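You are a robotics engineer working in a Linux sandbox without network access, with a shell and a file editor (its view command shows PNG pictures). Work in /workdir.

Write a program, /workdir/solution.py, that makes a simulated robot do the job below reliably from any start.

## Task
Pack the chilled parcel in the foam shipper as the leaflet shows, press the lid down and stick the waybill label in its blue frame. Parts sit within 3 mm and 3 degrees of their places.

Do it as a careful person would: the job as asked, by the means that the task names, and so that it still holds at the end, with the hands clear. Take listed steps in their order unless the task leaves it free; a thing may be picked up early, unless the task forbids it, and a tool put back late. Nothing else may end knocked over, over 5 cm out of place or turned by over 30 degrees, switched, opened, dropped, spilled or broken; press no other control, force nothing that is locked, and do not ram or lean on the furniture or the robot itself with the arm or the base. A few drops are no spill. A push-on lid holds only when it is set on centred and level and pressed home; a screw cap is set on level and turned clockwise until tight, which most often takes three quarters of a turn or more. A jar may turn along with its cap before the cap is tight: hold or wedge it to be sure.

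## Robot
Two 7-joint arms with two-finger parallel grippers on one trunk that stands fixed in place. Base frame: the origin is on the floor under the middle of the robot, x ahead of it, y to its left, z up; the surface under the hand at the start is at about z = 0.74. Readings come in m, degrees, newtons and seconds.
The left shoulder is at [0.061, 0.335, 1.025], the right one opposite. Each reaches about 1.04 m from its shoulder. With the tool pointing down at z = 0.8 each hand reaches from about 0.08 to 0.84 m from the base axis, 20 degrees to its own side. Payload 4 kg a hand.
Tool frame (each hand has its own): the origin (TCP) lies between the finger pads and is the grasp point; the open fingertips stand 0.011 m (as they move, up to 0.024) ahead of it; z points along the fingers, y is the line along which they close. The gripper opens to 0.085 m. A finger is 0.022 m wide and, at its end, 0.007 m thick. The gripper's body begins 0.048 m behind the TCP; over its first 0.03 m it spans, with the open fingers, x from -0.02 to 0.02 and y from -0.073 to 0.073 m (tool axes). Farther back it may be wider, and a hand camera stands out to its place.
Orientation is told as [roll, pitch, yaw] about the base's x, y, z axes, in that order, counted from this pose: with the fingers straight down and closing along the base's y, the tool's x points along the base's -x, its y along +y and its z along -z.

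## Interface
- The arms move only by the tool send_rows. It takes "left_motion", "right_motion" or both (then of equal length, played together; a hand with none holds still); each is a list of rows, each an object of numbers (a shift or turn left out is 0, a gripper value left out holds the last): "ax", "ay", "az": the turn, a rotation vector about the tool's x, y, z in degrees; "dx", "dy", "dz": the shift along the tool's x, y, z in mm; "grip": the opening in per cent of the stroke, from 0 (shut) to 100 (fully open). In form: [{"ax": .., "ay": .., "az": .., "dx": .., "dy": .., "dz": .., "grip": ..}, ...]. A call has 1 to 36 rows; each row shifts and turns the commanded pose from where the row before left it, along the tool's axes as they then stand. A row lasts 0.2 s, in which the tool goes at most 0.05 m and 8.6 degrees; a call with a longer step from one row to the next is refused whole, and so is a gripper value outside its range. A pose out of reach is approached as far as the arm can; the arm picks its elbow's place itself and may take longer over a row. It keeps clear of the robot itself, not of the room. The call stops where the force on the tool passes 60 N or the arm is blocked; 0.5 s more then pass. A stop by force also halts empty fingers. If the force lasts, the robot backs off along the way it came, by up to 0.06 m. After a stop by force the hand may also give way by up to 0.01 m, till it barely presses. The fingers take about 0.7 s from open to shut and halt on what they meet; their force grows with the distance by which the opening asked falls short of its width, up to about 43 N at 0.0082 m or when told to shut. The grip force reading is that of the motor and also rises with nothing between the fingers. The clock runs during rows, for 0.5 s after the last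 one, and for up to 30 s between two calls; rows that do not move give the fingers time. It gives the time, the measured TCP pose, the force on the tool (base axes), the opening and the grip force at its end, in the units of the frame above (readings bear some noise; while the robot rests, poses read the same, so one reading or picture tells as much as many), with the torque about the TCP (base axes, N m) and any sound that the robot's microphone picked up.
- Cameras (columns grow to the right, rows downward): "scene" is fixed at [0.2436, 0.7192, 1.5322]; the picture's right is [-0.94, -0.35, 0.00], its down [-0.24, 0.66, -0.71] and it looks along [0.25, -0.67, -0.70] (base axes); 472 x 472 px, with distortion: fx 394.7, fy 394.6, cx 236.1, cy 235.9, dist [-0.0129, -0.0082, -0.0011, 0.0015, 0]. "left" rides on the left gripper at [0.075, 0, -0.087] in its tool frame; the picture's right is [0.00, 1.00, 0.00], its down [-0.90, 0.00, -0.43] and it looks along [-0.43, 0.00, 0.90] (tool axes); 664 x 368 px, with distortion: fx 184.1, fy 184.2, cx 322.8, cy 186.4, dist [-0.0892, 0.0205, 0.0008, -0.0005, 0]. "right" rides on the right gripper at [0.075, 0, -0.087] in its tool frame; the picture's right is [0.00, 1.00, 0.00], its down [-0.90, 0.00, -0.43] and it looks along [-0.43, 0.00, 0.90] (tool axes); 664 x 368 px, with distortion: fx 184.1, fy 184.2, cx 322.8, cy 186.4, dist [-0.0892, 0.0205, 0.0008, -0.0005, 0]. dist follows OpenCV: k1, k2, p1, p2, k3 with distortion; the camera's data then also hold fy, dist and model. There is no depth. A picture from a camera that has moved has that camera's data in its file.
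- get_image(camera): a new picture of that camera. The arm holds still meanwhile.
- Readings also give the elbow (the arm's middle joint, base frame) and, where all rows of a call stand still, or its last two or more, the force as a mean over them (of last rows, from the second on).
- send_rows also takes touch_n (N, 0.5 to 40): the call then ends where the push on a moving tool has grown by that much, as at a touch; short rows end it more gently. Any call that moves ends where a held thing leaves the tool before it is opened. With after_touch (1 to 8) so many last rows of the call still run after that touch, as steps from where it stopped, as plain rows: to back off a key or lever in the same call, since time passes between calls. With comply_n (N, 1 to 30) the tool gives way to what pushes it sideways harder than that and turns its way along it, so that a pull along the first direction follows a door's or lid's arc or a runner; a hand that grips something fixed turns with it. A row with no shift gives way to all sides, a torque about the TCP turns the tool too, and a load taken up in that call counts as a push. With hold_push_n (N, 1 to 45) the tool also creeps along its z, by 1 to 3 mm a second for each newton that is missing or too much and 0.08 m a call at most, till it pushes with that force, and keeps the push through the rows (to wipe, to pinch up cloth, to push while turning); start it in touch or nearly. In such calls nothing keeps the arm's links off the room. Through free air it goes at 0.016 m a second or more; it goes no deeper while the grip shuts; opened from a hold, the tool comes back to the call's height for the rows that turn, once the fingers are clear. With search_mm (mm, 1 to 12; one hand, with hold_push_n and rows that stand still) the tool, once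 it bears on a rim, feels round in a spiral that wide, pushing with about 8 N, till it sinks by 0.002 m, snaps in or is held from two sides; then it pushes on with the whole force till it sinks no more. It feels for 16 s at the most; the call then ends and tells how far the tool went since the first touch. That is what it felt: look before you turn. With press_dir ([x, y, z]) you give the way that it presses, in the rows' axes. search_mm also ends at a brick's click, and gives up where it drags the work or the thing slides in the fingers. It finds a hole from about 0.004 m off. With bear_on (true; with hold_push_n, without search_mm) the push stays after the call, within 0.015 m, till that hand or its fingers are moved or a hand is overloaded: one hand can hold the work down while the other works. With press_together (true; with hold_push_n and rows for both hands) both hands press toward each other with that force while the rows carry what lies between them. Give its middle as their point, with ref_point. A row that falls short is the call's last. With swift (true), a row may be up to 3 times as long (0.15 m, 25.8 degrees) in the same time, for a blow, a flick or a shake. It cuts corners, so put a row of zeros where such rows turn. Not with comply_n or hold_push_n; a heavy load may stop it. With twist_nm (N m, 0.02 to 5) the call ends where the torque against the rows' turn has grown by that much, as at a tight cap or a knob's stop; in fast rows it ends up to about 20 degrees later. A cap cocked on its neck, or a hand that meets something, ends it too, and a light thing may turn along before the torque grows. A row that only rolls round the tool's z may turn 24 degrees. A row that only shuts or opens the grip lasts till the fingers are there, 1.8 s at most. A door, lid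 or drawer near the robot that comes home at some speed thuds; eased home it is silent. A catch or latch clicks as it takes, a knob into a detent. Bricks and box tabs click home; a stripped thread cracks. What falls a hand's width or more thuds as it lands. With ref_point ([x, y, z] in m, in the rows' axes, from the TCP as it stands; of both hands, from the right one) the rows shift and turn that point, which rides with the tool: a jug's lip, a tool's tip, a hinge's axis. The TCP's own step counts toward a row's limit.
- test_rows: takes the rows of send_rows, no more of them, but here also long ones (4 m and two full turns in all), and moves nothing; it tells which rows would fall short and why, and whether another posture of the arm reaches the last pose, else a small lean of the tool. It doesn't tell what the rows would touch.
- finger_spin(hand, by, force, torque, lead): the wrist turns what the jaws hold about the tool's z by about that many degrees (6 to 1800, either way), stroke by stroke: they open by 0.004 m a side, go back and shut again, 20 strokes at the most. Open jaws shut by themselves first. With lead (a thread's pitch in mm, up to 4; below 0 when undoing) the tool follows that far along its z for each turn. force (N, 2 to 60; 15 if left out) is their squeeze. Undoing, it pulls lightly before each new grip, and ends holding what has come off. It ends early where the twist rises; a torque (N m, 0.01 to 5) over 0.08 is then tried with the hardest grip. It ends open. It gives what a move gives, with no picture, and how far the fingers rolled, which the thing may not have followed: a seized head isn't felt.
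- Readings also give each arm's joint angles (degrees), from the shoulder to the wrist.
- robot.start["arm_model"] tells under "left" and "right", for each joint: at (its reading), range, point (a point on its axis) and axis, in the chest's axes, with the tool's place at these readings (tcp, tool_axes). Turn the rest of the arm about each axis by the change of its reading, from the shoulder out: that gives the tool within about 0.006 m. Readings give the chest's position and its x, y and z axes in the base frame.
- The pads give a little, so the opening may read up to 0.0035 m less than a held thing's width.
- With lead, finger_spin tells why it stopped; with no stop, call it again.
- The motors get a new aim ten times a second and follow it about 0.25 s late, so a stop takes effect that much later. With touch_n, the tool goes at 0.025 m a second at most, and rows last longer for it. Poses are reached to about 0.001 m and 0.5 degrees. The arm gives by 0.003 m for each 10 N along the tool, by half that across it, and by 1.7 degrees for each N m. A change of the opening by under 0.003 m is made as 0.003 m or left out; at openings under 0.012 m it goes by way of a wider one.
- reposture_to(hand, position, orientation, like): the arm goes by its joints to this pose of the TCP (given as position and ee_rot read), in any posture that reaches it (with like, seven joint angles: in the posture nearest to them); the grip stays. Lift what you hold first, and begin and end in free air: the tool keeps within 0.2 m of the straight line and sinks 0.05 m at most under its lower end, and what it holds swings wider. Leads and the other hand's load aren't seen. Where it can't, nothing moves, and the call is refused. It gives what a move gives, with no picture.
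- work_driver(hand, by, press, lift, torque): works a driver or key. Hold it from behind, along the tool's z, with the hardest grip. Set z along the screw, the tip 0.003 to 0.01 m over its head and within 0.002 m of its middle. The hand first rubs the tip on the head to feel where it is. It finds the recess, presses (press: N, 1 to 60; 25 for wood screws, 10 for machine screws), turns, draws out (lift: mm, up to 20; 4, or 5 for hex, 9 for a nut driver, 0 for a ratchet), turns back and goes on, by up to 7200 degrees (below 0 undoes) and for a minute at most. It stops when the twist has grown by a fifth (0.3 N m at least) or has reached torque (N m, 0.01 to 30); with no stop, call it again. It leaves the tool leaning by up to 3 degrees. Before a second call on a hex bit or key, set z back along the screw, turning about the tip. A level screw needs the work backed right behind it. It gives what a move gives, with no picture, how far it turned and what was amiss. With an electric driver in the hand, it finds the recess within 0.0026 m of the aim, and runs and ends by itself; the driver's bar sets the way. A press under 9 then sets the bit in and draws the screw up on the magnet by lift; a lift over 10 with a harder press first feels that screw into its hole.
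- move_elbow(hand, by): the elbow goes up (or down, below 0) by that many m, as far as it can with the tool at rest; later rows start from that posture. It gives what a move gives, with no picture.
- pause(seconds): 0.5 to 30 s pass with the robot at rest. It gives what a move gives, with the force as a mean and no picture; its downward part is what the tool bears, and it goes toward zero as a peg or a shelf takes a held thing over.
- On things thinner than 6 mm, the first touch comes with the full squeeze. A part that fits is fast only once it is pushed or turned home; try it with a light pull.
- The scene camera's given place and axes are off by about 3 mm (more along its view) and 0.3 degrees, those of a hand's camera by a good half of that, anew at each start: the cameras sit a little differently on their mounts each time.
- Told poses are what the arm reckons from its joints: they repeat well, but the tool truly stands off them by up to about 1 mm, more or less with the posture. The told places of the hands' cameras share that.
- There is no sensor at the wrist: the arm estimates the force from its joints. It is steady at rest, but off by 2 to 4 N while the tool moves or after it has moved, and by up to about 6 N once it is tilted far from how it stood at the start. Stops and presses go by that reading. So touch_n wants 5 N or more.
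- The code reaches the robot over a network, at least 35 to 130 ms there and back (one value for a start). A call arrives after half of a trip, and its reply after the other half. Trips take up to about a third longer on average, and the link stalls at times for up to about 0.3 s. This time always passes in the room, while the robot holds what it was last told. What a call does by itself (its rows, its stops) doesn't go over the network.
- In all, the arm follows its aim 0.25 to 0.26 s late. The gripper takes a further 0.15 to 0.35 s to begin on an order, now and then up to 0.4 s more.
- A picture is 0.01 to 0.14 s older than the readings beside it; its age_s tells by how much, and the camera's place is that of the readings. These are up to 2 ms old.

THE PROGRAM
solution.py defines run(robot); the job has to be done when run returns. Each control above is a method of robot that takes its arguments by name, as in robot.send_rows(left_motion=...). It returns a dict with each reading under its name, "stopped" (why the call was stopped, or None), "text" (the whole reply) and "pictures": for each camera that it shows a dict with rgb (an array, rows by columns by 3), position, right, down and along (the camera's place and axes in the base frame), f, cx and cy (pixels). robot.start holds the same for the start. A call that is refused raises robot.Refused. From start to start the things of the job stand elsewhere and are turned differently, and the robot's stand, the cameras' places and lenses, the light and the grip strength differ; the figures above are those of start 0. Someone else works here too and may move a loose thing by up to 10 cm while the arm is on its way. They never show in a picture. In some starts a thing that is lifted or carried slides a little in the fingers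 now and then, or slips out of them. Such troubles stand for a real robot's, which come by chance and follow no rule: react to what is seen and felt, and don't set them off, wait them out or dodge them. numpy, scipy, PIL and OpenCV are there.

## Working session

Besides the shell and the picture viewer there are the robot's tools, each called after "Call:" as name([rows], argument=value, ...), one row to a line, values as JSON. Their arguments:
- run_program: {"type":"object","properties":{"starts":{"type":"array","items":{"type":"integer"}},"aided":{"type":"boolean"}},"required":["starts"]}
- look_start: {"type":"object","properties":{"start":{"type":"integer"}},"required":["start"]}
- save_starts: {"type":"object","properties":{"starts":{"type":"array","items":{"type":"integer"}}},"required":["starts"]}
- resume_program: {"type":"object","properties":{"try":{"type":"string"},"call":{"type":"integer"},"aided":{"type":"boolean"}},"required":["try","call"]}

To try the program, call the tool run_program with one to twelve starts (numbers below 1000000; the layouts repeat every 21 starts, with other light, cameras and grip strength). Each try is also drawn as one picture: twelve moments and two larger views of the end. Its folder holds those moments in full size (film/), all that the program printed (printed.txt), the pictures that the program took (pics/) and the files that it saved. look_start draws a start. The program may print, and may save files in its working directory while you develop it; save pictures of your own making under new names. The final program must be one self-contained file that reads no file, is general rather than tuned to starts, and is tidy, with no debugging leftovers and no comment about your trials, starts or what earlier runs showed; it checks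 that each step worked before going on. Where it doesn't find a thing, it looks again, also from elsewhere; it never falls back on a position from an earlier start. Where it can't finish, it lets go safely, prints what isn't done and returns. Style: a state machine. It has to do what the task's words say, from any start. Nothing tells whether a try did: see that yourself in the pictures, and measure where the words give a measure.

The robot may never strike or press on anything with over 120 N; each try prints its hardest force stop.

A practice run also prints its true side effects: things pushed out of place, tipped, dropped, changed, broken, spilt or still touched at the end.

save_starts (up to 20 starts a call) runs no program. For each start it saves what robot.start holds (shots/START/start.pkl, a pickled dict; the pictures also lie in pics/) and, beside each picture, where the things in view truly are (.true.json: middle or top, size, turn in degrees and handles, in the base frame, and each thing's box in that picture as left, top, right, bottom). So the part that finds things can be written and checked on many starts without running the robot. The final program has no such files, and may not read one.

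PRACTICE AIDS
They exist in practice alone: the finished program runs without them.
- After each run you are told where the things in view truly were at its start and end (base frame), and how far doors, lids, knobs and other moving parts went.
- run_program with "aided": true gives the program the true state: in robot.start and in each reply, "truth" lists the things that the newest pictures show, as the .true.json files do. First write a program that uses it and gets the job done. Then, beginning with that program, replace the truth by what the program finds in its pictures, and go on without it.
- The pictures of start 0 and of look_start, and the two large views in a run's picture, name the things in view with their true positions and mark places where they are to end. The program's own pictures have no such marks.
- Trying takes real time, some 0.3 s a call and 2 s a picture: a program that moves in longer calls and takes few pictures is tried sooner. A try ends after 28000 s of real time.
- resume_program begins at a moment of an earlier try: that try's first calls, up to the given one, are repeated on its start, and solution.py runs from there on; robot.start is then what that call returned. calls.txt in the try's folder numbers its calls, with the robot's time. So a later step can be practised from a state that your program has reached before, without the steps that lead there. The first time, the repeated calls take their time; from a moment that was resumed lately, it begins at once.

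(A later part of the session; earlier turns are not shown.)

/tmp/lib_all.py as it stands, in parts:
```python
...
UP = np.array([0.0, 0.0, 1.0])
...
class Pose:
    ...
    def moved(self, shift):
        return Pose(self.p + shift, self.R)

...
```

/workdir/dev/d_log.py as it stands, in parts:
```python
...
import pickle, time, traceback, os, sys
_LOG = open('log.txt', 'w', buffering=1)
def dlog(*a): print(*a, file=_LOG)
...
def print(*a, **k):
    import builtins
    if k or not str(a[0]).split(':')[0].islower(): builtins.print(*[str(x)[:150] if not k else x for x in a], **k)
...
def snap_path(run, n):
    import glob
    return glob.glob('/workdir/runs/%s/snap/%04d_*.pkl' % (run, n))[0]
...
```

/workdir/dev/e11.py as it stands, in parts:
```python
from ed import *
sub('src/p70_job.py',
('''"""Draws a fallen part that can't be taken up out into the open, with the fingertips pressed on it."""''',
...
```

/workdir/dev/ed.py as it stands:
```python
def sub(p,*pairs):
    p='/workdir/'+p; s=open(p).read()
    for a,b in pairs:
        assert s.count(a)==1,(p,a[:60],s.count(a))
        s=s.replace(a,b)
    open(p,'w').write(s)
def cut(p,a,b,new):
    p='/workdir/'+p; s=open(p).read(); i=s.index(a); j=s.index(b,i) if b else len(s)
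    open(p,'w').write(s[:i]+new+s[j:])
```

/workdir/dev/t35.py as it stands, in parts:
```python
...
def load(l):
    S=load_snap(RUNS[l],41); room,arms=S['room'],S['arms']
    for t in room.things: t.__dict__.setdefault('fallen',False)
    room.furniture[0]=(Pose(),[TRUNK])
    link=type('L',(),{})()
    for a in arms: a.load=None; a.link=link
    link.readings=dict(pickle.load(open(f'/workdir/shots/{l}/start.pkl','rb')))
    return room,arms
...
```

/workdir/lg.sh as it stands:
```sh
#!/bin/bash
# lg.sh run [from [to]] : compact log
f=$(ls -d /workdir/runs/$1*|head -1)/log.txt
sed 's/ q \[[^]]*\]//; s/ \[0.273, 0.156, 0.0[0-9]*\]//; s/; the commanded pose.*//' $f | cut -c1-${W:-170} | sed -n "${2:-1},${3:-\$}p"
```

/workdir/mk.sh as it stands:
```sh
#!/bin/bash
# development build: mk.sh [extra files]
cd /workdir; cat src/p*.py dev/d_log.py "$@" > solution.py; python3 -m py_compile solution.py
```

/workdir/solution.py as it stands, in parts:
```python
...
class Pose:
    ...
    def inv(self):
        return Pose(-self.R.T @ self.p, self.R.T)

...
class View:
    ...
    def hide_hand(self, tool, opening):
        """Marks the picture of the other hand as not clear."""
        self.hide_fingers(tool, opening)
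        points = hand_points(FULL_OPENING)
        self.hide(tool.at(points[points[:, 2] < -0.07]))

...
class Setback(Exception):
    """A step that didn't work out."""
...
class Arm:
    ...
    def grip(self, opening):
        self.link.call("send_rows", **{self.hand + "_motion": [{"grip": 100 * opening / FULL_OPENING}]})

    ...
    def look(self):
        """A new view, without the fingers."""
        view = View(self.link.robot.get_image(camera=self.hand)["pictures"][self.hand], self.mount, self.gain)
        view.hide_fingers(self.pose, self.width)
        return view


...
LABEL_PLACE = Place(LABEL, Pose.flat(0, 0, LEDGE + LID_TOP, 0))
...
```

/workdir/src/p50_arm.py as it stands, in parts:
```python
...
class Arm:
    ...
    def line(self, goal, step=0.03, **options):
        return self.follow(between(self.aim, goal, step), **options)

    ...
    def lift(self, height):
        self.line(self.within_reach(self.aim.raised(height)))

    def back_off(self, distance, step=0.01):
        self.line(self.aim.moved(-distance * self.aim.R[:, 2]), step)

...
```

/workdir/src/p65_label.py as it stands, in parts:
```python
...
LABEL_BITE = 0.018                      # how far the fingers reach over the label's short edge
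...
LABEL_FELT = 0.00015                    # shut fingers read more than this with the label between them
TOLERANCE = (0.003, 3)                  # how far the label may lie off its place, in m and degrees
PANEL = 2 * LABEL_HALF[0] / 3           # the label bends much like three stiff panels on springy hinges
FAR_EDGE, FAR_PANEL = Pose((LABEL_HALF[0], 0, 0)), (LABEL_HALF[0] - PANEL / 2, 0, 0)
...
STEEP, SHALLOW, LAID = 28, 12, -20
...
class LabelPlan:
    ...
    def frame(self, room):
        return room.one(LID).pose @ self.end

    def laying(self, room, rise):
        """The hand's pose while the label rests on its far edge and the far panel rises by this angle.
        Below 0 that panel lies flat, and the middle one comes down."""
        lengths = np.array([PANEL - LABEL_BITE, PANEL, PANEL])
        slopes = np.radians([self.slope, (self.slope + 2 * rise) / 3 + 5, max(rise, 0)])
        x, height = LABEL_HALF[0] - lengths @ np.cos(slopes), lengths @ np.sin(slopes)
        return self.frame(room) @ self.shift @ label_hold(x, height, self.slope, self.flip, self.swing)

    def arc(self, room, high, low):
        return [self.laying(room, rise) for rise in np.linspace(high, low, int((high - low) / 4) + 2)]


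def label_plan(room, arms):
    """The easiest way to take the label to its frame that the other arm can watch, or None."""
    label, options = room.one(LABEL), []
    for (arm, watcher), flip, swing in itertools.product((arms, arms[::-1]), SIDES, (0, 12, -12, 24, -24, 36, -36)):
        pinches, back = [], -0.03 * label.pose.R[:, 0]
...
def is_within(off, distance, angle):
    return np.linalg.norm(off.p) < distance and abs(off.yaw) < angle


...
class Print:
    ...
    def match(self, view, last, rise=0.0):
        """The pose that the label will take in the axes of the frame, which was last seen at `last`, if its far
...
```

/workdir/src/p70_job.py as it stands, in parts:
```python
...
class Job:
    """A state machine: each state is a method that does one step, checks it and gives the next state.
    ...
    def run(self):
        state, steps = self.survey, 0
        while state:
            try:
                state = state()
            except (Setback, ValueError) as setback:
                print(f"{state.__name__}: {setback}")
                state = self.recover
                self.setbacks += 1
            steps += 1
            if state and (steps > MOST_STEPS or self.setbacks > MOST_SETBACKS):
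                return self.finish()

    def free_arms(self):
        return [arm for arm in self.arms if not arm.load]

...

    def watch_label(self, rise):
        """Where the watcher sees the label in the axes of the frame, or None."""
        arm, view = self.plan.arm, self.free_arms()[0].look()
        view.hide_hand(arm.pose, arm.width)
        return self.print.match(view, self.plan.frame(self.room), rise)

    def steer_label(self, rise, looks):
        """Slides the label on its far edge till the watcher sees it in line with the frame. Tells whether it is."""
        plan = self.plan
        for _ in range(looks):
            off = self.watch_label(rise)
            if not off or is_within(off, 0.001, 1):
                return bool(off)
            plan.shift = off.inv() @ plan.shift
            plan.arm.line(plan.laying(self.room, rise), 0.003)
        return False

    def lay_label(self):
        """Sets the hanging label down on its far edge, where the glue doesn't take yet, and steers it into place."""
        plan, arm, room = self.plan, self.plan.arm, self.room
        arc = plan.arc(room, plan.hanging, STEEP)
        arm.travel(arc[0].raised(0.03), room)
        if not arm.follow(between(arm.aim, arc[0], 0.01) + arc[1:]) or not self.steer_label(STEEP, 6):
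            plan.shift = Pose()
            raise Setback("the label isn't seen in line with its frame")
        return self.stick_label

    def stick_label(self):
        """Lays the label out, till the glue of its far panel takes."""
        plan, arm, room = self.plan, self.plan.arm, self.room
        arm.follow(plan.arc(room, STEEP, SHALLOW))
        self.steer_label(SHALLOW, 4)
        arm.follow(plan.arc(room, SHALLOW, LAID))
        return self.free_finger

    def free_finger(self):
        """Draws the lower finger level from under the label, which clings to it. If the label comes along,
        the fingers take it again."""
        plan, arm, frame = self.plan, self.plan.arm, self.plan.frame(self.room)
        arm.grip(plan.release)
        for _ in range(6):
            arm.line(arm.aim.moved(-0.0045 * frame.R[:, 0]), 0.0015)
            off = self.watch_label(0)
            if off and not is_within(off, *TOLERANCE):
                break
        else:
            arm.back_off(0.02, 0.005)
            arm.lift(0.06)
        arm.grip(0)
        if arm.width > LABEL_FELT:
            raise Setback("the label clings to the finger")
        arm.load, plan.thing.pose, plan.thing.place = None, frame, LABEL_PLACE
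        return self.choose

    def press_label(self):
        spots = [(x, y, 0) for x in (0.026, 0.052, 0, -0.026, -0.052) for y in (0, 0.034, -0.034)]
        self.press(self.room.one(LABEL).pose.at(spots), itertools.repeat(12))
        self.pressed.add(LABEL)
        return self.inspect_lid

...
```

```bash
cd /workdir; W=175 ./lg.sh 082_start76 | grep -v "fit\[" | sed -n '/== lay_label/,/== press_label/p' | head -30;  W=175 ./lg.sh 082_start76 | grep -A6 "== inspect_label"; ls runs | tail -22; for r in runs/08[3-9]*76 runs/09*76; do echo $r; W=175 ./lg.sh $(basename $r) | grep -v "fit\[" | head -16; done
```

```text
== lay_label #343 t505.4 
  #345 t509.7 send_ r n18 [0.5798, -0.0747, 0.9925] F [-1.1, 0.2, 1.4] w 0.0004 22.3 
  #346 t513.3 send_ r n15 [0.5775, -0.1103, 0.931] F [-0.6, -1.1, 0.1] w 0.0004 22.5 
  #347 pic left | label-lid [14.0, 0.2, 57.0] yaw 0.0 tilt 37 z [0.85, 0.926] lid tilt 0 | lid true-believed [0.0, 0.1, -0.0]
     match [1.7, 0.5, -0.0, 28.9] 0.97
  #348 t514.6 send_ r n2 [0.5773, -0.1118, 0.9316] F [0.0, -1.1, 0.4] w 0.0004 22.9 
  #349 pic left | label-lid [12.0, 0.0, 57.0] yaw 0.0 tilt 37 z [0.85, 0.926] lid tilt 0 | lid true-believed [0.0, 0.1, -0.0]
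     match [0.0, 0.3, 0.1, 28.2] 0.97
== stick_label #349 t514.6 
  #350 t516.9 send_ r n7 [0.5766, -0.12, 0.913] F [-0.6, 0.3, 0.6] w 0.0004 22.3 
  #351 pic left | label-lid [8.1, -0.3, 48.0] yaw 0.0 tilt 26 z [0.85, 0.908] lid tilt 0 | lid true-believed [0.0, 0.1, -0.0]
     match [0.2, 0.1, -0.1, 12.8] 0.98
  #352 t520.0 send_ r n11 [0.5763, -0.1261, 0.889] F [-1.3, -0.5, 1.3] w 0.0004 22.8 
  #353 t521.7 send_ r n1 [0.5763, -0.1261, 0.8891] F [-0.8, 0.1, 1.5] w 0.012 0.1 
  #354 t526.1 send_ r n19 [0.5743, -0.1506, 0.8892] F [-1.1, 1.2, 3.0] w 0.0115 0.1 
  #355 t527.7 send_ r n5 [0.5723, -0.166, 0.9029] F [-1.3, -0.9, 0.1] w 0.012 0.0 
  #356 t529.0 send_ r n4 [0.5731, -0.1661, 0.9625] F [-1.5, -0.6, -0.6] w 0.012 0.1 
== choose #356 t529.0 
== press_label #356 t529.0 
== inspect_label #408 t624.8 
  #410 t626.0 send_ r n2 [0.5548, -0.063, 0.9435] F [1.3, -0.7, 0.0] w 0.0848 0.1 
  #411 pic right | label-lid [-4.0, -0.3, 19.0] yaw 0.0 tilt 0 z [0.85, 0.85] lid tilt 0 | lid true-believed [0.4, 0.3, -0.0]
     fit[sight_frame] share 1.00 n129 shift [0.0, 0.1, 0.0] turn 0.1
     match [-3.1, -0.7, -0.2, 0.0] 0.97
== finish #411 t626.0 
  #413 t629.2 send_ r n11 [0.4189, -0.4505, 1.0192] F [-0.1, -0.6, -0.1] w 0.0848 0.1 
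085_start72
086_start76
087_start104
087_start111
087_start112
087_start113
087_start114
087_start115
087_start116
087_start117
087_start118
087_start123
087_start127
087_start129
088_start115
089_start115
090_start115
091_start115
092_start115
093_start72
094_start72
095_start72
runs/086_start76
== free_finger #352 t520.0 
  #353 t522.4 send_ l n8 [0.585, -0.0208, 0.9051] F [-2.9, 0.6, -2.0] w 0.0 17.8 
  #354 t524.1 send_ l n6 [0.5851, -0.021, 0.8776] F [-2.2, -0.8, -1.1] w 0.0 17.4 
  #355 t526.7 send_ l n10 [0.5863, -0.021, 0.8673] F [-3.1, -0.8, 8.7] w 0.0 19.8 
-- pinned
  #356 pic left | label-lid [6.1, -0.5, 35.0] yaw 0.0 tilt 17 z [0.841, 0.884] lid tilt 0 | lid true-believed [0.0, -0.9, -4.0]
  #357 t528.3 send_ r n1 [0.5765, -0.1262, 0.8891] F [-1.1, -0.3, 0.4] w 0.012 0.1 
  #358 t532.7 send_ r n19 [0.5739, -0.1516, 0.8887] F [-1.0, -0.5, -0.1] w 0.012 0.0 
  #359 t534.5 send_ r n6 [0.5727, -0.1654, 0.9023] F [0.3, -0.4, 1.0] w 0.012 0.1 
  #360 t535.8 send_ r n3 [0.5727, -0.1653, 0.9627] F [-0.3, -1.6, 0.4] w 0.012 0.0 
  #361 t538.4 send_ l n10 [0.5923, 0.0765, 0.9006] F [-3.6, -1.5, -0.6] w 0.0 17.5 
  #362 t539.5 send_ r n1 [0.5728, -0.1653, 0.9626] F [-0.3, -1.8, 0.6] w 0.0 24.2 
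== choose #362 t539.5 
== press_label #362 t539.5 
  #364 t544.2 send_ l n19 [0.4214, 0.4506, 1.021] F [-1.3, 0.1, -0.1] w 0.0848 0.0 
  #366 t546.2 send_ r n7 [0.5834, -0.0403, 0.9034] F [0.8, 0.0, 0.2] w 0.0 24.0 
runs/09*76ls: cannot access '/workdir/runs/09*76*': No such file or directory
sed: can't read /log.txt: No such file or directory
```

```bash
cd /workdir; W=120 ./lg.sh 095_start72 | grep -E "sight_frame|match|^== (lay|stick|free)" | sed 's/fit\[sight_frame\] share//' | paste -sd' ' | sed 's/== /\n== /g; s/\(match [^]]*\] [0-9.]*\)/\1\n/g' | sed 's/  */ /g' | head -40; W=120 ./lg.sh 094_start72 | grep -E "sight_frame|match" | paste - - | sed 's/  */ /g'; W=150 ./lg.sh 082_start72 | sed -n '/== lay_label/,/== choose/p'
```

```text
== free_finger #349 t526.5 0.90 n129 shift [1.6, -0.2, 0.0] turn 0.1 match [-0.5, -0.4, -0.0, 1.9] 0.91
 0.90 n129 shift [2.3, -0.3, 0.0] turn 0.1 match [-1.2, 0.6, -0.5, 4.0] 0.89
 0.90 n129 shift [2.3, -0.4, 0.0] turn 0.1 match [-4.9, -0.2, -0.5, 4.5] 0.89
 0.90 n129 shift [0.4, -0.8, 0.0] turn 0.1 
== lay_label #378 t557.9 0.83 n129 shift [0.4, -0.2, 0.0] turn 0.2 match [-1.8, -1.2, -0.1, 26.6] 0.92
 0.81 n129 shift [0.4, -0.2, 0.0] turn 0.2 match [-0.6, 0.1, 0.0, 26.6] 0.91
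 
== stick_label #384 t567.9 0.89 n129 shift [0.5, -0.4, 0.0] turn 0.3 match [-0.8, 0.5, -0.3, 10.4] 0.9
 
== free_finger #387 t573.5 0.90 n129 shift [0.5, -0.9, 0.0] turn 0.3 match [1.1, 0.4, -0.5, 3.0] 0.89
 0.90 n129 shift [0.5, -0.9, 0.0] turn 0.2 match [-2.4, -0.5, -1.0, 4.9] 0.89
 0.90 n129 shift [0.4, -1.0, 0.0] turn 0.3 match [-7.2, -1.3, -0.9, 4.3] 0.9
 1.00 n129 shift [0.3, -0.0, 0.0] turn 0.0 
== lay_label #455 t658.2 1.00 n129 shift [0.2, -0.1, 0.0] turn 0.0 match [1.6, 0.0, -0.8, 26.0] 0.97
 1.00 n129 shift [0.2, -0.1, 0.0] turn 0.0 match [0.2, 0.1, 0.0, 25.5] 0.97
 
== stick_label #461 t668.2 1.00 n129 shift [0.2, -0.1, 0.0] turn 0.0 match [-0.9, -0.0, 0.2, 10.2] 0.98
 
== free_finger #464 t674.0 1.00 n129 shift [1.0, -0.7, 0.0] turn 0.0 match [-0.5, -0.4, 0.2, 2.6] 0.98
 1.00 n129 shift [1.6, -0.4, 0.0] turn 0.0 match [-0.4, -0.4, 0.3, 2.8] 0.98
 1.00 n129 shift [1.6, -0.4, 0.0] turn 0.0 match [-0.5, -0.4, 0.3, 2.8] 0.98
 1.00 n129 shift [1.6, -0.4, 0.0] turn 0.0 match [-0.5, -0.4, 0.3, 2.7] 0.98
 1.00 n129 shift [1.5, -0.4, 0.0] turn 0.0 match [-0.5, -0.4, 0.3, 0.7] 0.98
 1.00 n129 shift [1.6, -0.4, 0.0] turn 0.0 match [-0.4, -0.4, 0.2, 0.7] 0.98
 1.00 n129 shift [0.1, 0.2, 0.0] turn 0.0 match [-0.2, -0.2, 0.4, -2.1] 0.96

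 fit[sight_frame] share 0.90 n129 shift [1.6, -0.8, 0.0] turn 0.2	 match [-0.5, -0.4, 0.0, 1.8] 0.89
 fit[sight_frame] share 0.89 n129 shift [1.6, -0.6, 0.0] turn 0.1	 match [-0.3, -0.4, -0.2, 1.7] 0.91
 fit[sight_frame] share 0.90 n129 shift [2.3, -0.4, 0.0] turn 0.1	 match [-1.2, 0.5, -0.7, 4.0] 0.88
 fit[sight_frame] share 0.90 n129 shift [2.2, -0.4, 0.0] turn 0.1	 match [-5.2, -0.2, -0.4, 4.4] 0.88
 fit[sight_frame] share 0.90 n129 shift [2.2, -0.4, 0.0] turn 0.1	 match [-9.9, -0.3, -0.8, 5.3] 0.89
 fit[sight_frame] share 0.90 n129 shift [2.2, -0.4, 0.0] turn 0.1	 match [-14.1, -0.7, -0.9, 4.7] 0.89
 fit[sight_frame] share 0.90 n129 shift [2.3, -0.3, 0.0] turn 0.1	 match [-18.1, -1.2, -1.0, 6.2] 0.89
 fit[sight_frame] share 0.90 n129 shift [2.3, -0.4, 0.0] turn 0.1	 match [2.2, -4.0, 5.2, 2.6] 0.24
== lay_label #337 t506.0 
  #339 t512.9 send_ r n30 [0.3857, -0.0017, 1.0021] F [1.1, 1.0, 2.4] w 0.0003 35.5 
  #340 t516.9 send_ r n17 [0.4288, 0.0016, 0.9395] F [1.4, 0.4, 1.9] w 0.0003 35.1 
  #341 pic left | label-lid [20.0, -1.4, 61.0] yaw 0.0 tilt 41 z [0.85, 0.934] lid tilt 0 | lid true-believed [0.4, -0.2, -0.0]
     fit[sight_frame] share 0.83 n129 shift [1.2, 0.9, 0.0] turn 0.2
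     match [3.1, -1.2, 0.6, 25.4] 0.93
  #342 t518.4 send_ r n3 [0.4327, -0.0001, 0.9401] F [0.6, 0.8, 1.4] w 0.0003 35.1 
  #343 pic left | label-lid [16.0, -0.1, 61.0] yaw 0.0 tilt 41 z [0.85, 0.934] lid tilt 0 | lid true-believed [0.4, -0.2, -0.0]
     fit[sight_frame] share 0.84 n129 shift [1.1, 0.7, 0.0] turn 0.2
     match [-0.8, -0.2, 0.0, 26.3] 0.93
== stick_label #343 t518.4 
  #344 t520.8 send_ r n7 [0.4414, 0.0012, 0.9219] F [1.5, 0.2, 1.6] w 0.0003 35.7 
  #345 pic left | label-lid [11.0, -0.8, 52.0] yaw 0.0 tilt 31 z [0.85, 0.916] lid tilt 0 | lid true-believed [0.4, -0.2, -0.0]
     fit[sight_frame] share 0.90 n129 shift [1.2, 0.2, 0.0] turn 0.1
     match [-1.0, -0.9, -0.3, 9.0] 0.9
  #346 t522.1 send_ r n2 [0.4409, 0.0002, 0.9223] F [1.8, 0.6, 1.5] w 0.0003 35.2 
  #347 pic left | label-lid [12.0, 0.2, 52.0] yaw 0.0 tilt 31 z [0.85, 0.917] lid tilt 0 | lid true-believed [0.4, -0.2, -0.0]
     fit[sight_frame] share 0.88 n129 shift [1.2, 0.7, 0.0] turn 0.2
     match [-0.7, 0.3, -0.2, 10.1] 0.91
  #348 t525.3 send_ r n11 [0.4477, 0.0003, 0.8977] F [1.9, 1.5, 1.9] w 0.0003 35.2 
  #349 t526.5 send_ r n1 [0.4477, 0.0002, 0.8979] F [2.1, 1.2, 1.9] w 0.0119 0.1 
  #350 t530.9 send_ r n19 [0.473, 0.0018, 0.8979] F [0.8, 1.8, 1.4] w 0.0119 0.0 
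  #351 t532.5 send_ r n5 [0.4843, 0.0028, 0.9151] F [2.1, 1.6, 0.1] w 0.0119 0.1 
  #352 t534.9 send_ r n3 [0.4841, 0.0025, 0.9585] F [1.3, 1.0, 0.9] w 0.0119 0.1 right hand out of reach, approached as far as the arm can: row 2 (row
== choose #352 t534.9 
```

```bash
cd /workdir; cat > dev/x46.py <<'E'
RESUME = (snap_path('082_start72', 343), 'stick_label')
def HOOK(job, spy):
    spy.n = 349
    plan, arm, room, watcher = job.plan, job.plan.arm, job.room, job.free_arms()[0]
    arm.aim = arm.pose
    def see(what):
        dlog('-- ' + what); job.watch_label(0)
    see('open')
    F = plan.frame(room).R
    along = np.cos(np.radians(plan.slope)) * F[:, 0] - np.sin(np.radians(plan.slope)) * UP
    for k in range(4):
        arm.line(arm.aim.moved(0.003 * along), 0.0015); see('in')
    arm.line(arm.aim.moved(-0.006 * along), 0.0015); see('out')
    for k in range(7):
        arm.line(arm.aim.moved(-0.0045 * F[:, 0]), 0.0015); see('draw')
    arm.back_off(0.02, 0.005)
    arm.lift(0.06); see('lift')
E
./mk.sh dev/x46.py
cat > lab.sh <<'E'
#!/bin/bash
# compact label log
cd /workdir; W=175 ./lg.sh $1 | sed 's/fit\[sight_frame\] share [0-9.]* n[0-9]* //; s/| lid true-believed.*//; s/lid tilt 0//; s/pic [a-z]* | label-lid//; s/ send_ / /; s/ t[0-9.]* / /; s/ turn [0-9.]*//' | paste -sd' ' | sed 's/\(match [^]]*\] [0-9.]*\)/\1\n/g; s/== /\n== /g' | sed 's/  */ /g'
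E
chmod +x lab.sh
```

```text
(no output)
```

Call:
resume_program(try="082_start72", call=349, aided=true)

```text
start 72: the program ran to its end; ended at 553 s after 28 calls; force stops 0; side effects: none; picture: runs/096_start72/film.png
truly, at the start (base frame, m): foam shipper middle [0.397, -0.002, 0.771], turned 4.0 degrees; long divider middle [0.763, -0.02, 0.767], turned -90.0 degrees; short divider middle [0.725, -0.02, 0.767], turned -90.0 degrees; short divider middle [0.687, -0.02, 0.767], turned -90.0 degrees; chilli sauce bottle middle [0.34, -0.158, 0.779], turned 86.0 degrees; honey bottle middle [0.607, -0.15, 0.779], turned -146.0 degrees; chilli sauce bottle middle [0.609, -0.4, 0.779], turned -125.0 degrees; chilli sauce bottle middle [0.46, -0.381, 0.779], turned -177.0 degrees; honey bottle middle [0.512, -0.234, 0.779], turned 153.0 degrees; chilli sauce bottle middle [0.459, -0.143, 0.779], turned -68.0 degrees; ice brick middle [0.385, 0.226, 0.774], turned 61.0 degrees; ice brick middle [0.713, 0.382, 0.774], turned -1.0 degrees; ice brick middle [0.646, 0.362, 0.774], turned -121.0 degrees; ice brick middle [0.848, 0.337, 0.774], turned -26.0 degrees; foam lid middle [0.603, 0.227, 0.777], turned -8.0 degrees; waybill label middle [0.731, -0.292, 0.815], turned -89.0 degrees
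truly, at the end (base frame, m): foam shipper middle [0.398, -0.002, 0.771], turned 4.0 degrees; foam lid middle [0.397, -0.001, 0.831], turned 4.0 degrees; waybill label middle [0.398, -0.002, 0.85], turned 94.0 degrees; leaflet middle [0.882, 0.019, 0.873], turned -89.0 degrees; label feeder middle [0.749, -0.292, 0.777], turned -89.0 degrees
```

```bash
cd /workdir; ./lab.sh 096_start72
```

```text
-- open #350 [7.0, -0.5, 38.0] yaw -1.0 tilt 6 z [0.85, 0.889] shift [1.6, -0.8, 0.0] match [-0.5, -0.4, 0.0, 1.8] 0.89
 #351 r n3 [0.4455, 0.0006, 0.8949] F [2.0, 1.0, 2.0] w 0.0119 0.1 -- in #352 [7.1, 0.5, 37.0] yaw 0.0 tilt 0 z [0.85, 0.886] shift [2.3, -0.5, 0.0] match [-0.4, -0.3, -0.3, -0.1] 0.89
 #353 r n3 [0.4441, 0.0002, 0.8926] F [1.9, 0.3, 2.2] w 0.0119 0.1 -- in #354 [7.1, 0.5, 37.0] yaw 0.0 tilt 0 z [0.85, 0.885] shift [2.2, -0.6, 0.0] match [-0.5, -0.4, -0.2, -0.1] 0.9
 #355 r n3 [0.4425, 0.0001, 0.8902] F [2.0, 1.0, 1.7] w 0.0119 0.1 -- in #356 [8.1, 0.4, 37.0] yaw 0.0 tilt 0 z [0.85, 0.885] shift [2.1, -0.3, 0.0] match [-0.5, -0.2, -0.2, -0.3] 0.9
 #357 r n3 [0.4409, -0.0003, 0.8883] F [2.7, 1.2, 1.3] w 0.0119 0.0 -- in #358 [8.1, 0.4, 37.0] yaw 0.0 tilt 0 z [0.85, 0.885] shift [2.2, -0.5, 0.0] match [-0.5, -0.4, -0.1, -0.3] 0.9
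 #359 r n5 [0.4439, 0.0004, 0.8928] F [1.7, 1.0, 0.1] w 0.0119 0.0 -- out #360 [8.1, 0.4, 37.0] yaw 0.0 tilt 0 z [0.85, 0.886] shift [2.1, -0.3, 0.0] match [-0.5, -0.1, -0.3, -0.4] 0.9
 #361 r n5 [0.4484, 0.0002, 0.8928] F [1.9, 0.1, 1.8] w 0.0119 0.0 -- draw #362 [6.1, 0.6, 36.0] yaw 0.0 tilt 0 z [0.85, 0.883] shift [2.2, -0.4, 0.0] match [-0.5, -0.2, -0.2, -0.3] 0.89
 #363 r n5 [0.4523, 0.0007, 0.8933] F [1.5, 1.2, 1.2] w 0.0119 0.0 -- draw #364 [5.1, 0.7, 35.0] yaw 0.0 tilt 0 z [0.85, 0.881] shift [2.1, -0.7, 0.0] match [-0.5, -0.4, -0.1, -0.2] 0.9
 #365 r n5 [0.4573, 0.0011, 0.8932] F [1.9, 1.2, 2.2] w 0.0119 0.1 -- draw #366 [4.1, 0.7, 33.0] yaw 0.0 tilt 0 z [0.85, 0.878] shift [2.1, -0.3, 0.0] match [-0.5, -0.1, -0.2, -0.4] 0.9
 #367 r n5 [0.4612, 0.0015, 0.8923] F [1.4, 1.6, 1.9] w 0.0119 0.0 -- draw #368 [3.1, 0.8, 31.0] yaw 0.0 tilt 0 z [0.85, 0.875] shift [2.1, -0.4, 0.0] match [-0.5, -0.1, -0.1, -0.3] 0.9
 #369 r n5 [0.4654, 0.0026, 0.8929] F [0.8, 1.1, 1.0] w 0.0119 0.1 -- draw #370 [-0.9, 1.1, 19.0] yaw 0.0 tilt 0 z [0.85, 0.85] shift [1.0, -0.7, 0.0] match [-0.6, -0.3, -0.1, -0.1] 0.89
 #371 r n5 [0.4693, 0.002, 0.8932] F [1.1, 1.2, 0.8] w 0.0119 0.0 -- draw #372 [-0.9, 1.1, 19.0] yaw 0.0 tilt 0 z [0.85, 0.85] shift [1.0, -0.3, 0.0] match [-0.5, 0.1, -0.2, -0.1] 0.89
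 #373 r n5 [0.4739, 0.0025, 0.8928] F [1.7, 0.8, 1.1] w 0.0119 0.0 -- draw #374 [-0.9, 1.1, 19.0] yaw 0.0 tilt 0 z [0.85, 0.85] shift [0.9, -0.5, 0.0] match [-0.6, -0.1, -0.1, -0.2] 0.89
 #375 r n5 [0.4856, 0.0031, 0.9096] F [0.9, -0.2, 1.0] w 0.0119 0.1 #376 r n3 [0.4856, 0.0027, 0.9561] F [0.7, 0.8, 0.8] w 0.0119 0.1 right hand out of reach, approached as far as the arm can: row 2 (row 2: joint 6 at its end (1 -- lift #377 [-0.9, 1.1, 19.0] yaw 0.0 tilt 0 z [0.85, 0.85] shift [1.0, -0.7, 0.0] match [-0.6, -0.4, -0.2, -0.3] 0.89
 
== end t552.6
```

```bash
cd /workdir/dev; python3 - <<'E'
from ed import *
cut('src/p70_job.py','    def watch_label(','    def lay_label(','''    def steer_label(self, rise, looks):
        """Slides the label on its far edge till the watcher sees it in line with the frame. Tells whether it is."""
        plan, arm, room, watcher = self.plan, self.plan.arm, self.room, self.free_arms()[0]
        for _ in range(looks):
            view = watcher.look()
            view.hide_hand(arm.pose, arm.width)
            off = self.print.match(view, plan.frame(room), rise)
            if not off or is_within(off, 0.001, 1):
                return bool(off)
            plan.shift = off.inv() @ plan.shift
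            arm.line(plan.laying(room, rise), 0.003)
        return False

''')
cut('src/p70_job.py','    def free_finger(','    def press_label(','''    def free_finger(self):
        """Lets the label's middle down with the fingers open, and draws the lower one from under its end."""
        plan, arm, frame = self.plan, self.plan.arm, self.plan.frame(self.room)
        arm.grip(plan.release)
        sunk, drawn = arm.aim.moved(frame.R @ plan.sink()), arm.aim.moved(-0.026 * frame.R[:, 0])
        arm.line(sunk, 0.0015)
        arm.line(drawn, 0.0015)
        arm.back_off(0.02, 0.005)
        arm.lift(0.06)
        arm.grip(0)
        if arm.width > LABEL_FELT:
            raise Setback("the label still clings to the finger")
        arm.load, plan.thing.pose, plan.thing.place = None, frame, LABEL_PLACE
        return self.choose

''')
sub('src/p70_job.py',('is_within(off, *TOLERANCE)','is_within(off, 0.003, 3)'))
sub('src/p65_label.py',
('TOLERANCE = (0.003, 3)                  # how far the label may lie off its place, in m and degrees\n',''),
('''    def laying(self, room, rise):
        """The hand's pose while the label rests on its far edge and the far panel rises by this angle.
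        Below 0 that panel lies flat, and the middle one comes down."""
        lengths = np.array([PANEL - LABEL_BITE, PANEL, PANEL])
        slopes = np.radians([self.slope, (self.slope + 2 * rise) / 3 + 5, max(rise, 0)])
''','''    def slopes(self, rise):
        """Those of the three panels, in radians, while the label rests on its far edge and the far panel rises by
        this angle. Below 0 that panel lies flat, and the middle one comes down."""
        return np.radians([self.slope, (self.slope + 2 * rise) / 3 + 5, max(rise, 0)])

    def laying(self, room, rise):
        """The hand's pose for that."""
        lengths, slopes = np.array([PANEL - LABEL_BITE, PANEL, PANEL]), self.slopes(rise)
'''),
('''    def arc(self, room, high, low):
        return [self.laying(room, rise) for rise in np.linspace(high, low, int((high - low) / 4) + 2)]
''','''    def arc(self, room, high, low):
        return [self.laying(room, rise) for rise in np.linspace(high, low, int((high - low) / 4) + 2)]

    def sink(self):
        """The shift down along the pads, in the frame's axes, that lays the middle panel flat as well."""
        near, middle, _ = self.slopes(LAID)
        return (PANEL * np.sin(middle) / np.sin(near) + 0.002) * np.array([np.cos(near), 0, -np.sin(near)])
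'''))
E
cd ..; cat src/p*.py > solution.py; python3 -m py_compile solution.py; cd dev; cat > t70.py <<'E'
import glob, pickle, sys, os
src=open('/workdir/solution.py').read()+open('/workdir/dev/d_log.py').read().replace("open('log.txt', 'w', buffering=1)","sys.stdout")
G={'__name__':'solution'}; exec(src,G)
for f in sorted(glob.glob('/workdir/runs/0[78]*/snap/*stick_label.pkl')):
    try:
        u=G['Un'](open(f,'rb')); u.link=None; d=u.load(); p=d['plan']
        print(f.split('/')[3], os.path.basename(f), p.arm.hand, 'slope',p.slope,'swing',p.swing,'flip',p.flip)
    except Exception as e: print(f,e)
E
python3 t70.py
```

```text
070_start12 0329_stick_label.pkl right slope 44 swing 0 flip 1
070_start55 0374_stick_label.pkl right slope 44 swing 0 flip -1
070_start58 0366_stick_label.pkl right slope 44 swing 0 flip -1
070_start61 0437_stick_label.pkl right slope 44 swing 0 flip -1
070_start63 0419_stick_label.pkl right slope 44 swing 0 flip -1
070_start67 0326_stick_label.pkl right slope 44 swing 0 flip -1
070_start68 0328_stick_label.pkl right slope 44 swing 0 flip -1
070_start69 0321_stick_label.pkl right slope 44 swing 0 flip -1
070_start70 0351_stick_label.pkl right slope 44 swing 0 flip -1
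070_start71 0375_stick_label.pkl right slope 50 swing 0 flip -1
070_start72 0333_stick_label.pkl right slope 56 swing 0 flip -1
070_start73 0351_stick_label.pkl right slope 56 swing 0 flip -1
072_start74 0326_stick_label.pkl right slope 44 swing 0 flip -1
072_start75 0348_stick_label.pkl right slope 44 swing 0 flip 1
072_start76 0355_stick_label.pkl right slope 44 swing 0 flip -1
072_start77 0327_stick_label.pkl right slope 44 swing 0 flip -1
072_start78 0339_stick_label.pkl right slope 44 swing 0 flip -1
072_start79 0352_stick_label.pkl right slope 44 swing 0 flip -1
072_start80 0323_stick_label.pkl right slope 44 swing 0 flip -1
072_start81 0335_stick_label.pkl right slope 44 swing 0 flip -1
072_start82 0330_stick_label.pkl right slope 44 swing 0 flip -1
072_start84 0411_stick_label.pkl right slope 44 swing 0 flip -1
072_start85 0337_stick_label.pkl right slope 50 swing 0 flip 1
080_start87 0372_stick_label.pkl right slope 44 swing 0 flip 1
080_start88 0414_stick_label.pkl right slope 44 swing 0 flip -1
080_start89 0403_stick_label.pkl right slope 44 swing 0 flip -1
080_start90 0369_stick_label.pkl right slope 44 swing 0 flip -1
080_start91 0509_stick_label.pkl right slope 44 swing 0 flip -1
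080_start92 0393_stick_label.pkl right slope 50 swing 0 flip -1
080_start93 0441_stick_label.pkl right slope 56 swing 0 flip -1
080_start94 0554_stick_label.pkl right slope 56 swing 0 flip -1
080_start95 0434_stick_label.pkl right slope 44 swing 0 flip -1
080_start96 0459_stick_label.pkl right slope 44 swing 0 flip 1
082_start63 0424_stick_label.pkl right slope 44 swing 0 flip -1
082_start72 0343_stick_label.pkl right slope 56 swing 0 flip -1
082_start73 0376_stick_label.pkl right slope 56 swing 0 flip -1
082_start76 0349_stick_label.pkl right slope 44 swing 0 flip -1
082_start97 0386_stick_label.pkl right slope 44 swing 0 flip -1
```

```bash
cd /workdir; cat > dev/x47.py <<'E'
RUN, SNAP, AT = '082_start76', 349, 352
RESUME = (snap_path(RUN, SNAP), 'stick_label')
def HOOK(job, spy):
    spy.n = AT
    plan, arm, room, watcher = job.plan, job.plan.arm, job.room, job.free_arms()[0]
    arm.aim = arm.pose
    def see(what):
        dlog('-- ' + what); v = watcher.look(); v.hide_hand(arm.pose, arm.width); job.print.match(v, plan.frame(room))
    line = arm.line
    def seen_line(*a, **k):
        r = line(*a, **k); see('line'); return r
    arm.line = seen_line
    Job.free_finger(job)
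E
./mk.sh dev/x47.py
```

```text
(no output)
```

Call:
resume_program(try="082_start76", call=352, aided=true)

```text
start 76: the program ran to its end; ended at 534 s after 10 calls; force stops 0; side effects: none; picture: runs/097_start76/film.png
truly, at the start (base frame, m): foam shipper middle [0.579, -0.067, 0.771], turned 85.0 degrees; long divider middle [0.763, -0.07, 0.767], turned -90.0 degrees; short divider middle [0.725, -0.07, 0.767], turned -90.0 degrees; short divider middle [0.687, -0.07, 0.767], turned -90.0 degrees; chilli sauce bottle middle [0.427, -0.178, 0.779], turned 118.0 degrees; honey bottle middle [0.295, -0.296, 0.779], turned 106.0 degrees; chilli sauce bottle middle [0.524, -0.349, 0.779], turned 13.0 degrees; chilli sauce bottle middle [0.603, -0.365, 0.779], turned 15.0 degrees; honey bottle middle [0.375, -0.505, 0.779], turned -151.0 degrees; chilli sauce bottle middle [0.619, -0.274, 0.779], turned -178.0 degrees; ice brick middle [0.759, 0.308, 0.774], turned -58.0 degrees; ice brick middle [0.87, 0.249, 0.774], turned 100.0 degrees; ice brick middle [0.683, 0.326, 0.774], turned -80.0 degrees; ice brick middle [0.596, 0.335, 0.774], turned -22.0 degrees; foam lid middle [0.573, 0.197, 0.777], turned 1.0 degrees; waybill label middle [0.723, -0.392, 0.815], turned -91.0 degrees
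truly, at the end (base frame, m): foam shipper middle [0.582, -0.067, 0.771], turned 85.0 degrees; foam lid middle [0.582, -0.067, 0.831], turned -95.0 degrees; waybill label middle [0.582, -0.068, 0.85], turned -5.0 degrees; leaflet middle [0.88, -0.011, 0.873], turned -90.0 degrees; label feeder middle [0.741, -0.392, 0.777], turned -91.0 degrees
```

```bash
cd /workdir; ./lab.sh 097_start76
```

```text
 #353 r n1 [0.5763, -0.1259, 0.8892] F [-0.8, 0.1, 1.5] w 0.012 0.1 #354 r n7 [0.5773, -0.1194, 0.8834] F [-1.4, -1.0, -0.2] w 0.012 0.1 -- line #355 [4.1, -0.6, 33.0] yaw 0.0 tilt 0 z [0.85, 0.878] shift [0.2, 0.1, 0.0] match [-0.6, -0.2, 0.0, 2.4] 0.97
 #356 r n23 [0.5743, -0.1513, 0.8906] F [-0.4, 2.6, 0.2] w 0.0115 0.1 -- line #357 [-1.0, -0.1, 19.0] yaw 0.0 tilt 0 z [0.85, 0.85] shift [0.8, -0.1, 0.0] match [-0.6, -0.1, -0.2, 3.1] 0.97
 #358 r n6 [0.5727, -0.1664, 0.9039] F [0.1, 1.1, -1.1] w 0.012 0.0 -- line #359 [-1.0, -0.1, 19.0] yaw 0.0 tilt 0 z [0.85, 0.85] shift [0.6, -0.3, 0.0] match [-0.7, -0.0, -0.1, 2.1] 0.97
 #360 r n3 [0.5723, -0.1664, 0.9639] F [-0.1, -0.8, 0.2] w 0.012 0.1 -- line #361 [-1.0, -0.1, 19.0] yaw 0.0 tilt 0 z [0.85, 0.85] shift [0.7, -0.4, 0.0] match [-0.6, 0.1, -0.4, 2.3] 0.97
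 #362 r n1 [0.5723, -0.1664, 0.9637] F [-0.1, -0.7, 0.3] w 0.0 24.5 
== end t534.2
```

```bash
cd /workdir/dev; python3 - <<'E'
from ed import *
sub('src/p70_job.py',('-0.026 * frame.R[:, 0]','-0.022 * frame.R[:, 0]'))
E
cd ..; cat src/p*.py > solution.py; python3 -m py_compile solution.py; awk 'length>120' solution.py; rm -rf src_v9; cp -r src src_v9; python3 - <<'E'
import ast,re,collections
s=open('/workdir/solution.py').read(); t=ast.parse(s)
names=collections.Counter(re.findall(r'[A-Za-z_]\w*',s))
for n in ast.walk(t):
    if isinstance(n,(ast.FunctionDef,ast.ClassDef)) and names[n.name]<2: print('unused',n.name)
    if isinstance(n,ast.Name) and isinstance(n.ctx,ast.Store) and names[n.id]<2: print('unused',n.id)
for f in ast.walk(t):
    if isinstance(f,ast.FunctionDef):
        st={n.id for n in ast.walk(f) if isinstance(n,ast.Name) and isinstance(n.ctx,ast.Store)}
        ld={n.id for n in ast.walk(f) if isinstance(n,ast.Name) and isinstance(n.ctx,ast.Load)}
        if st-ld-{'_'}: print(f.name,st-ld)
E
wc solution.py
```

```text
unused __matmul__
twist_to {'_', 'x', 'y'}
  2487  14988 124535 solution.py
```

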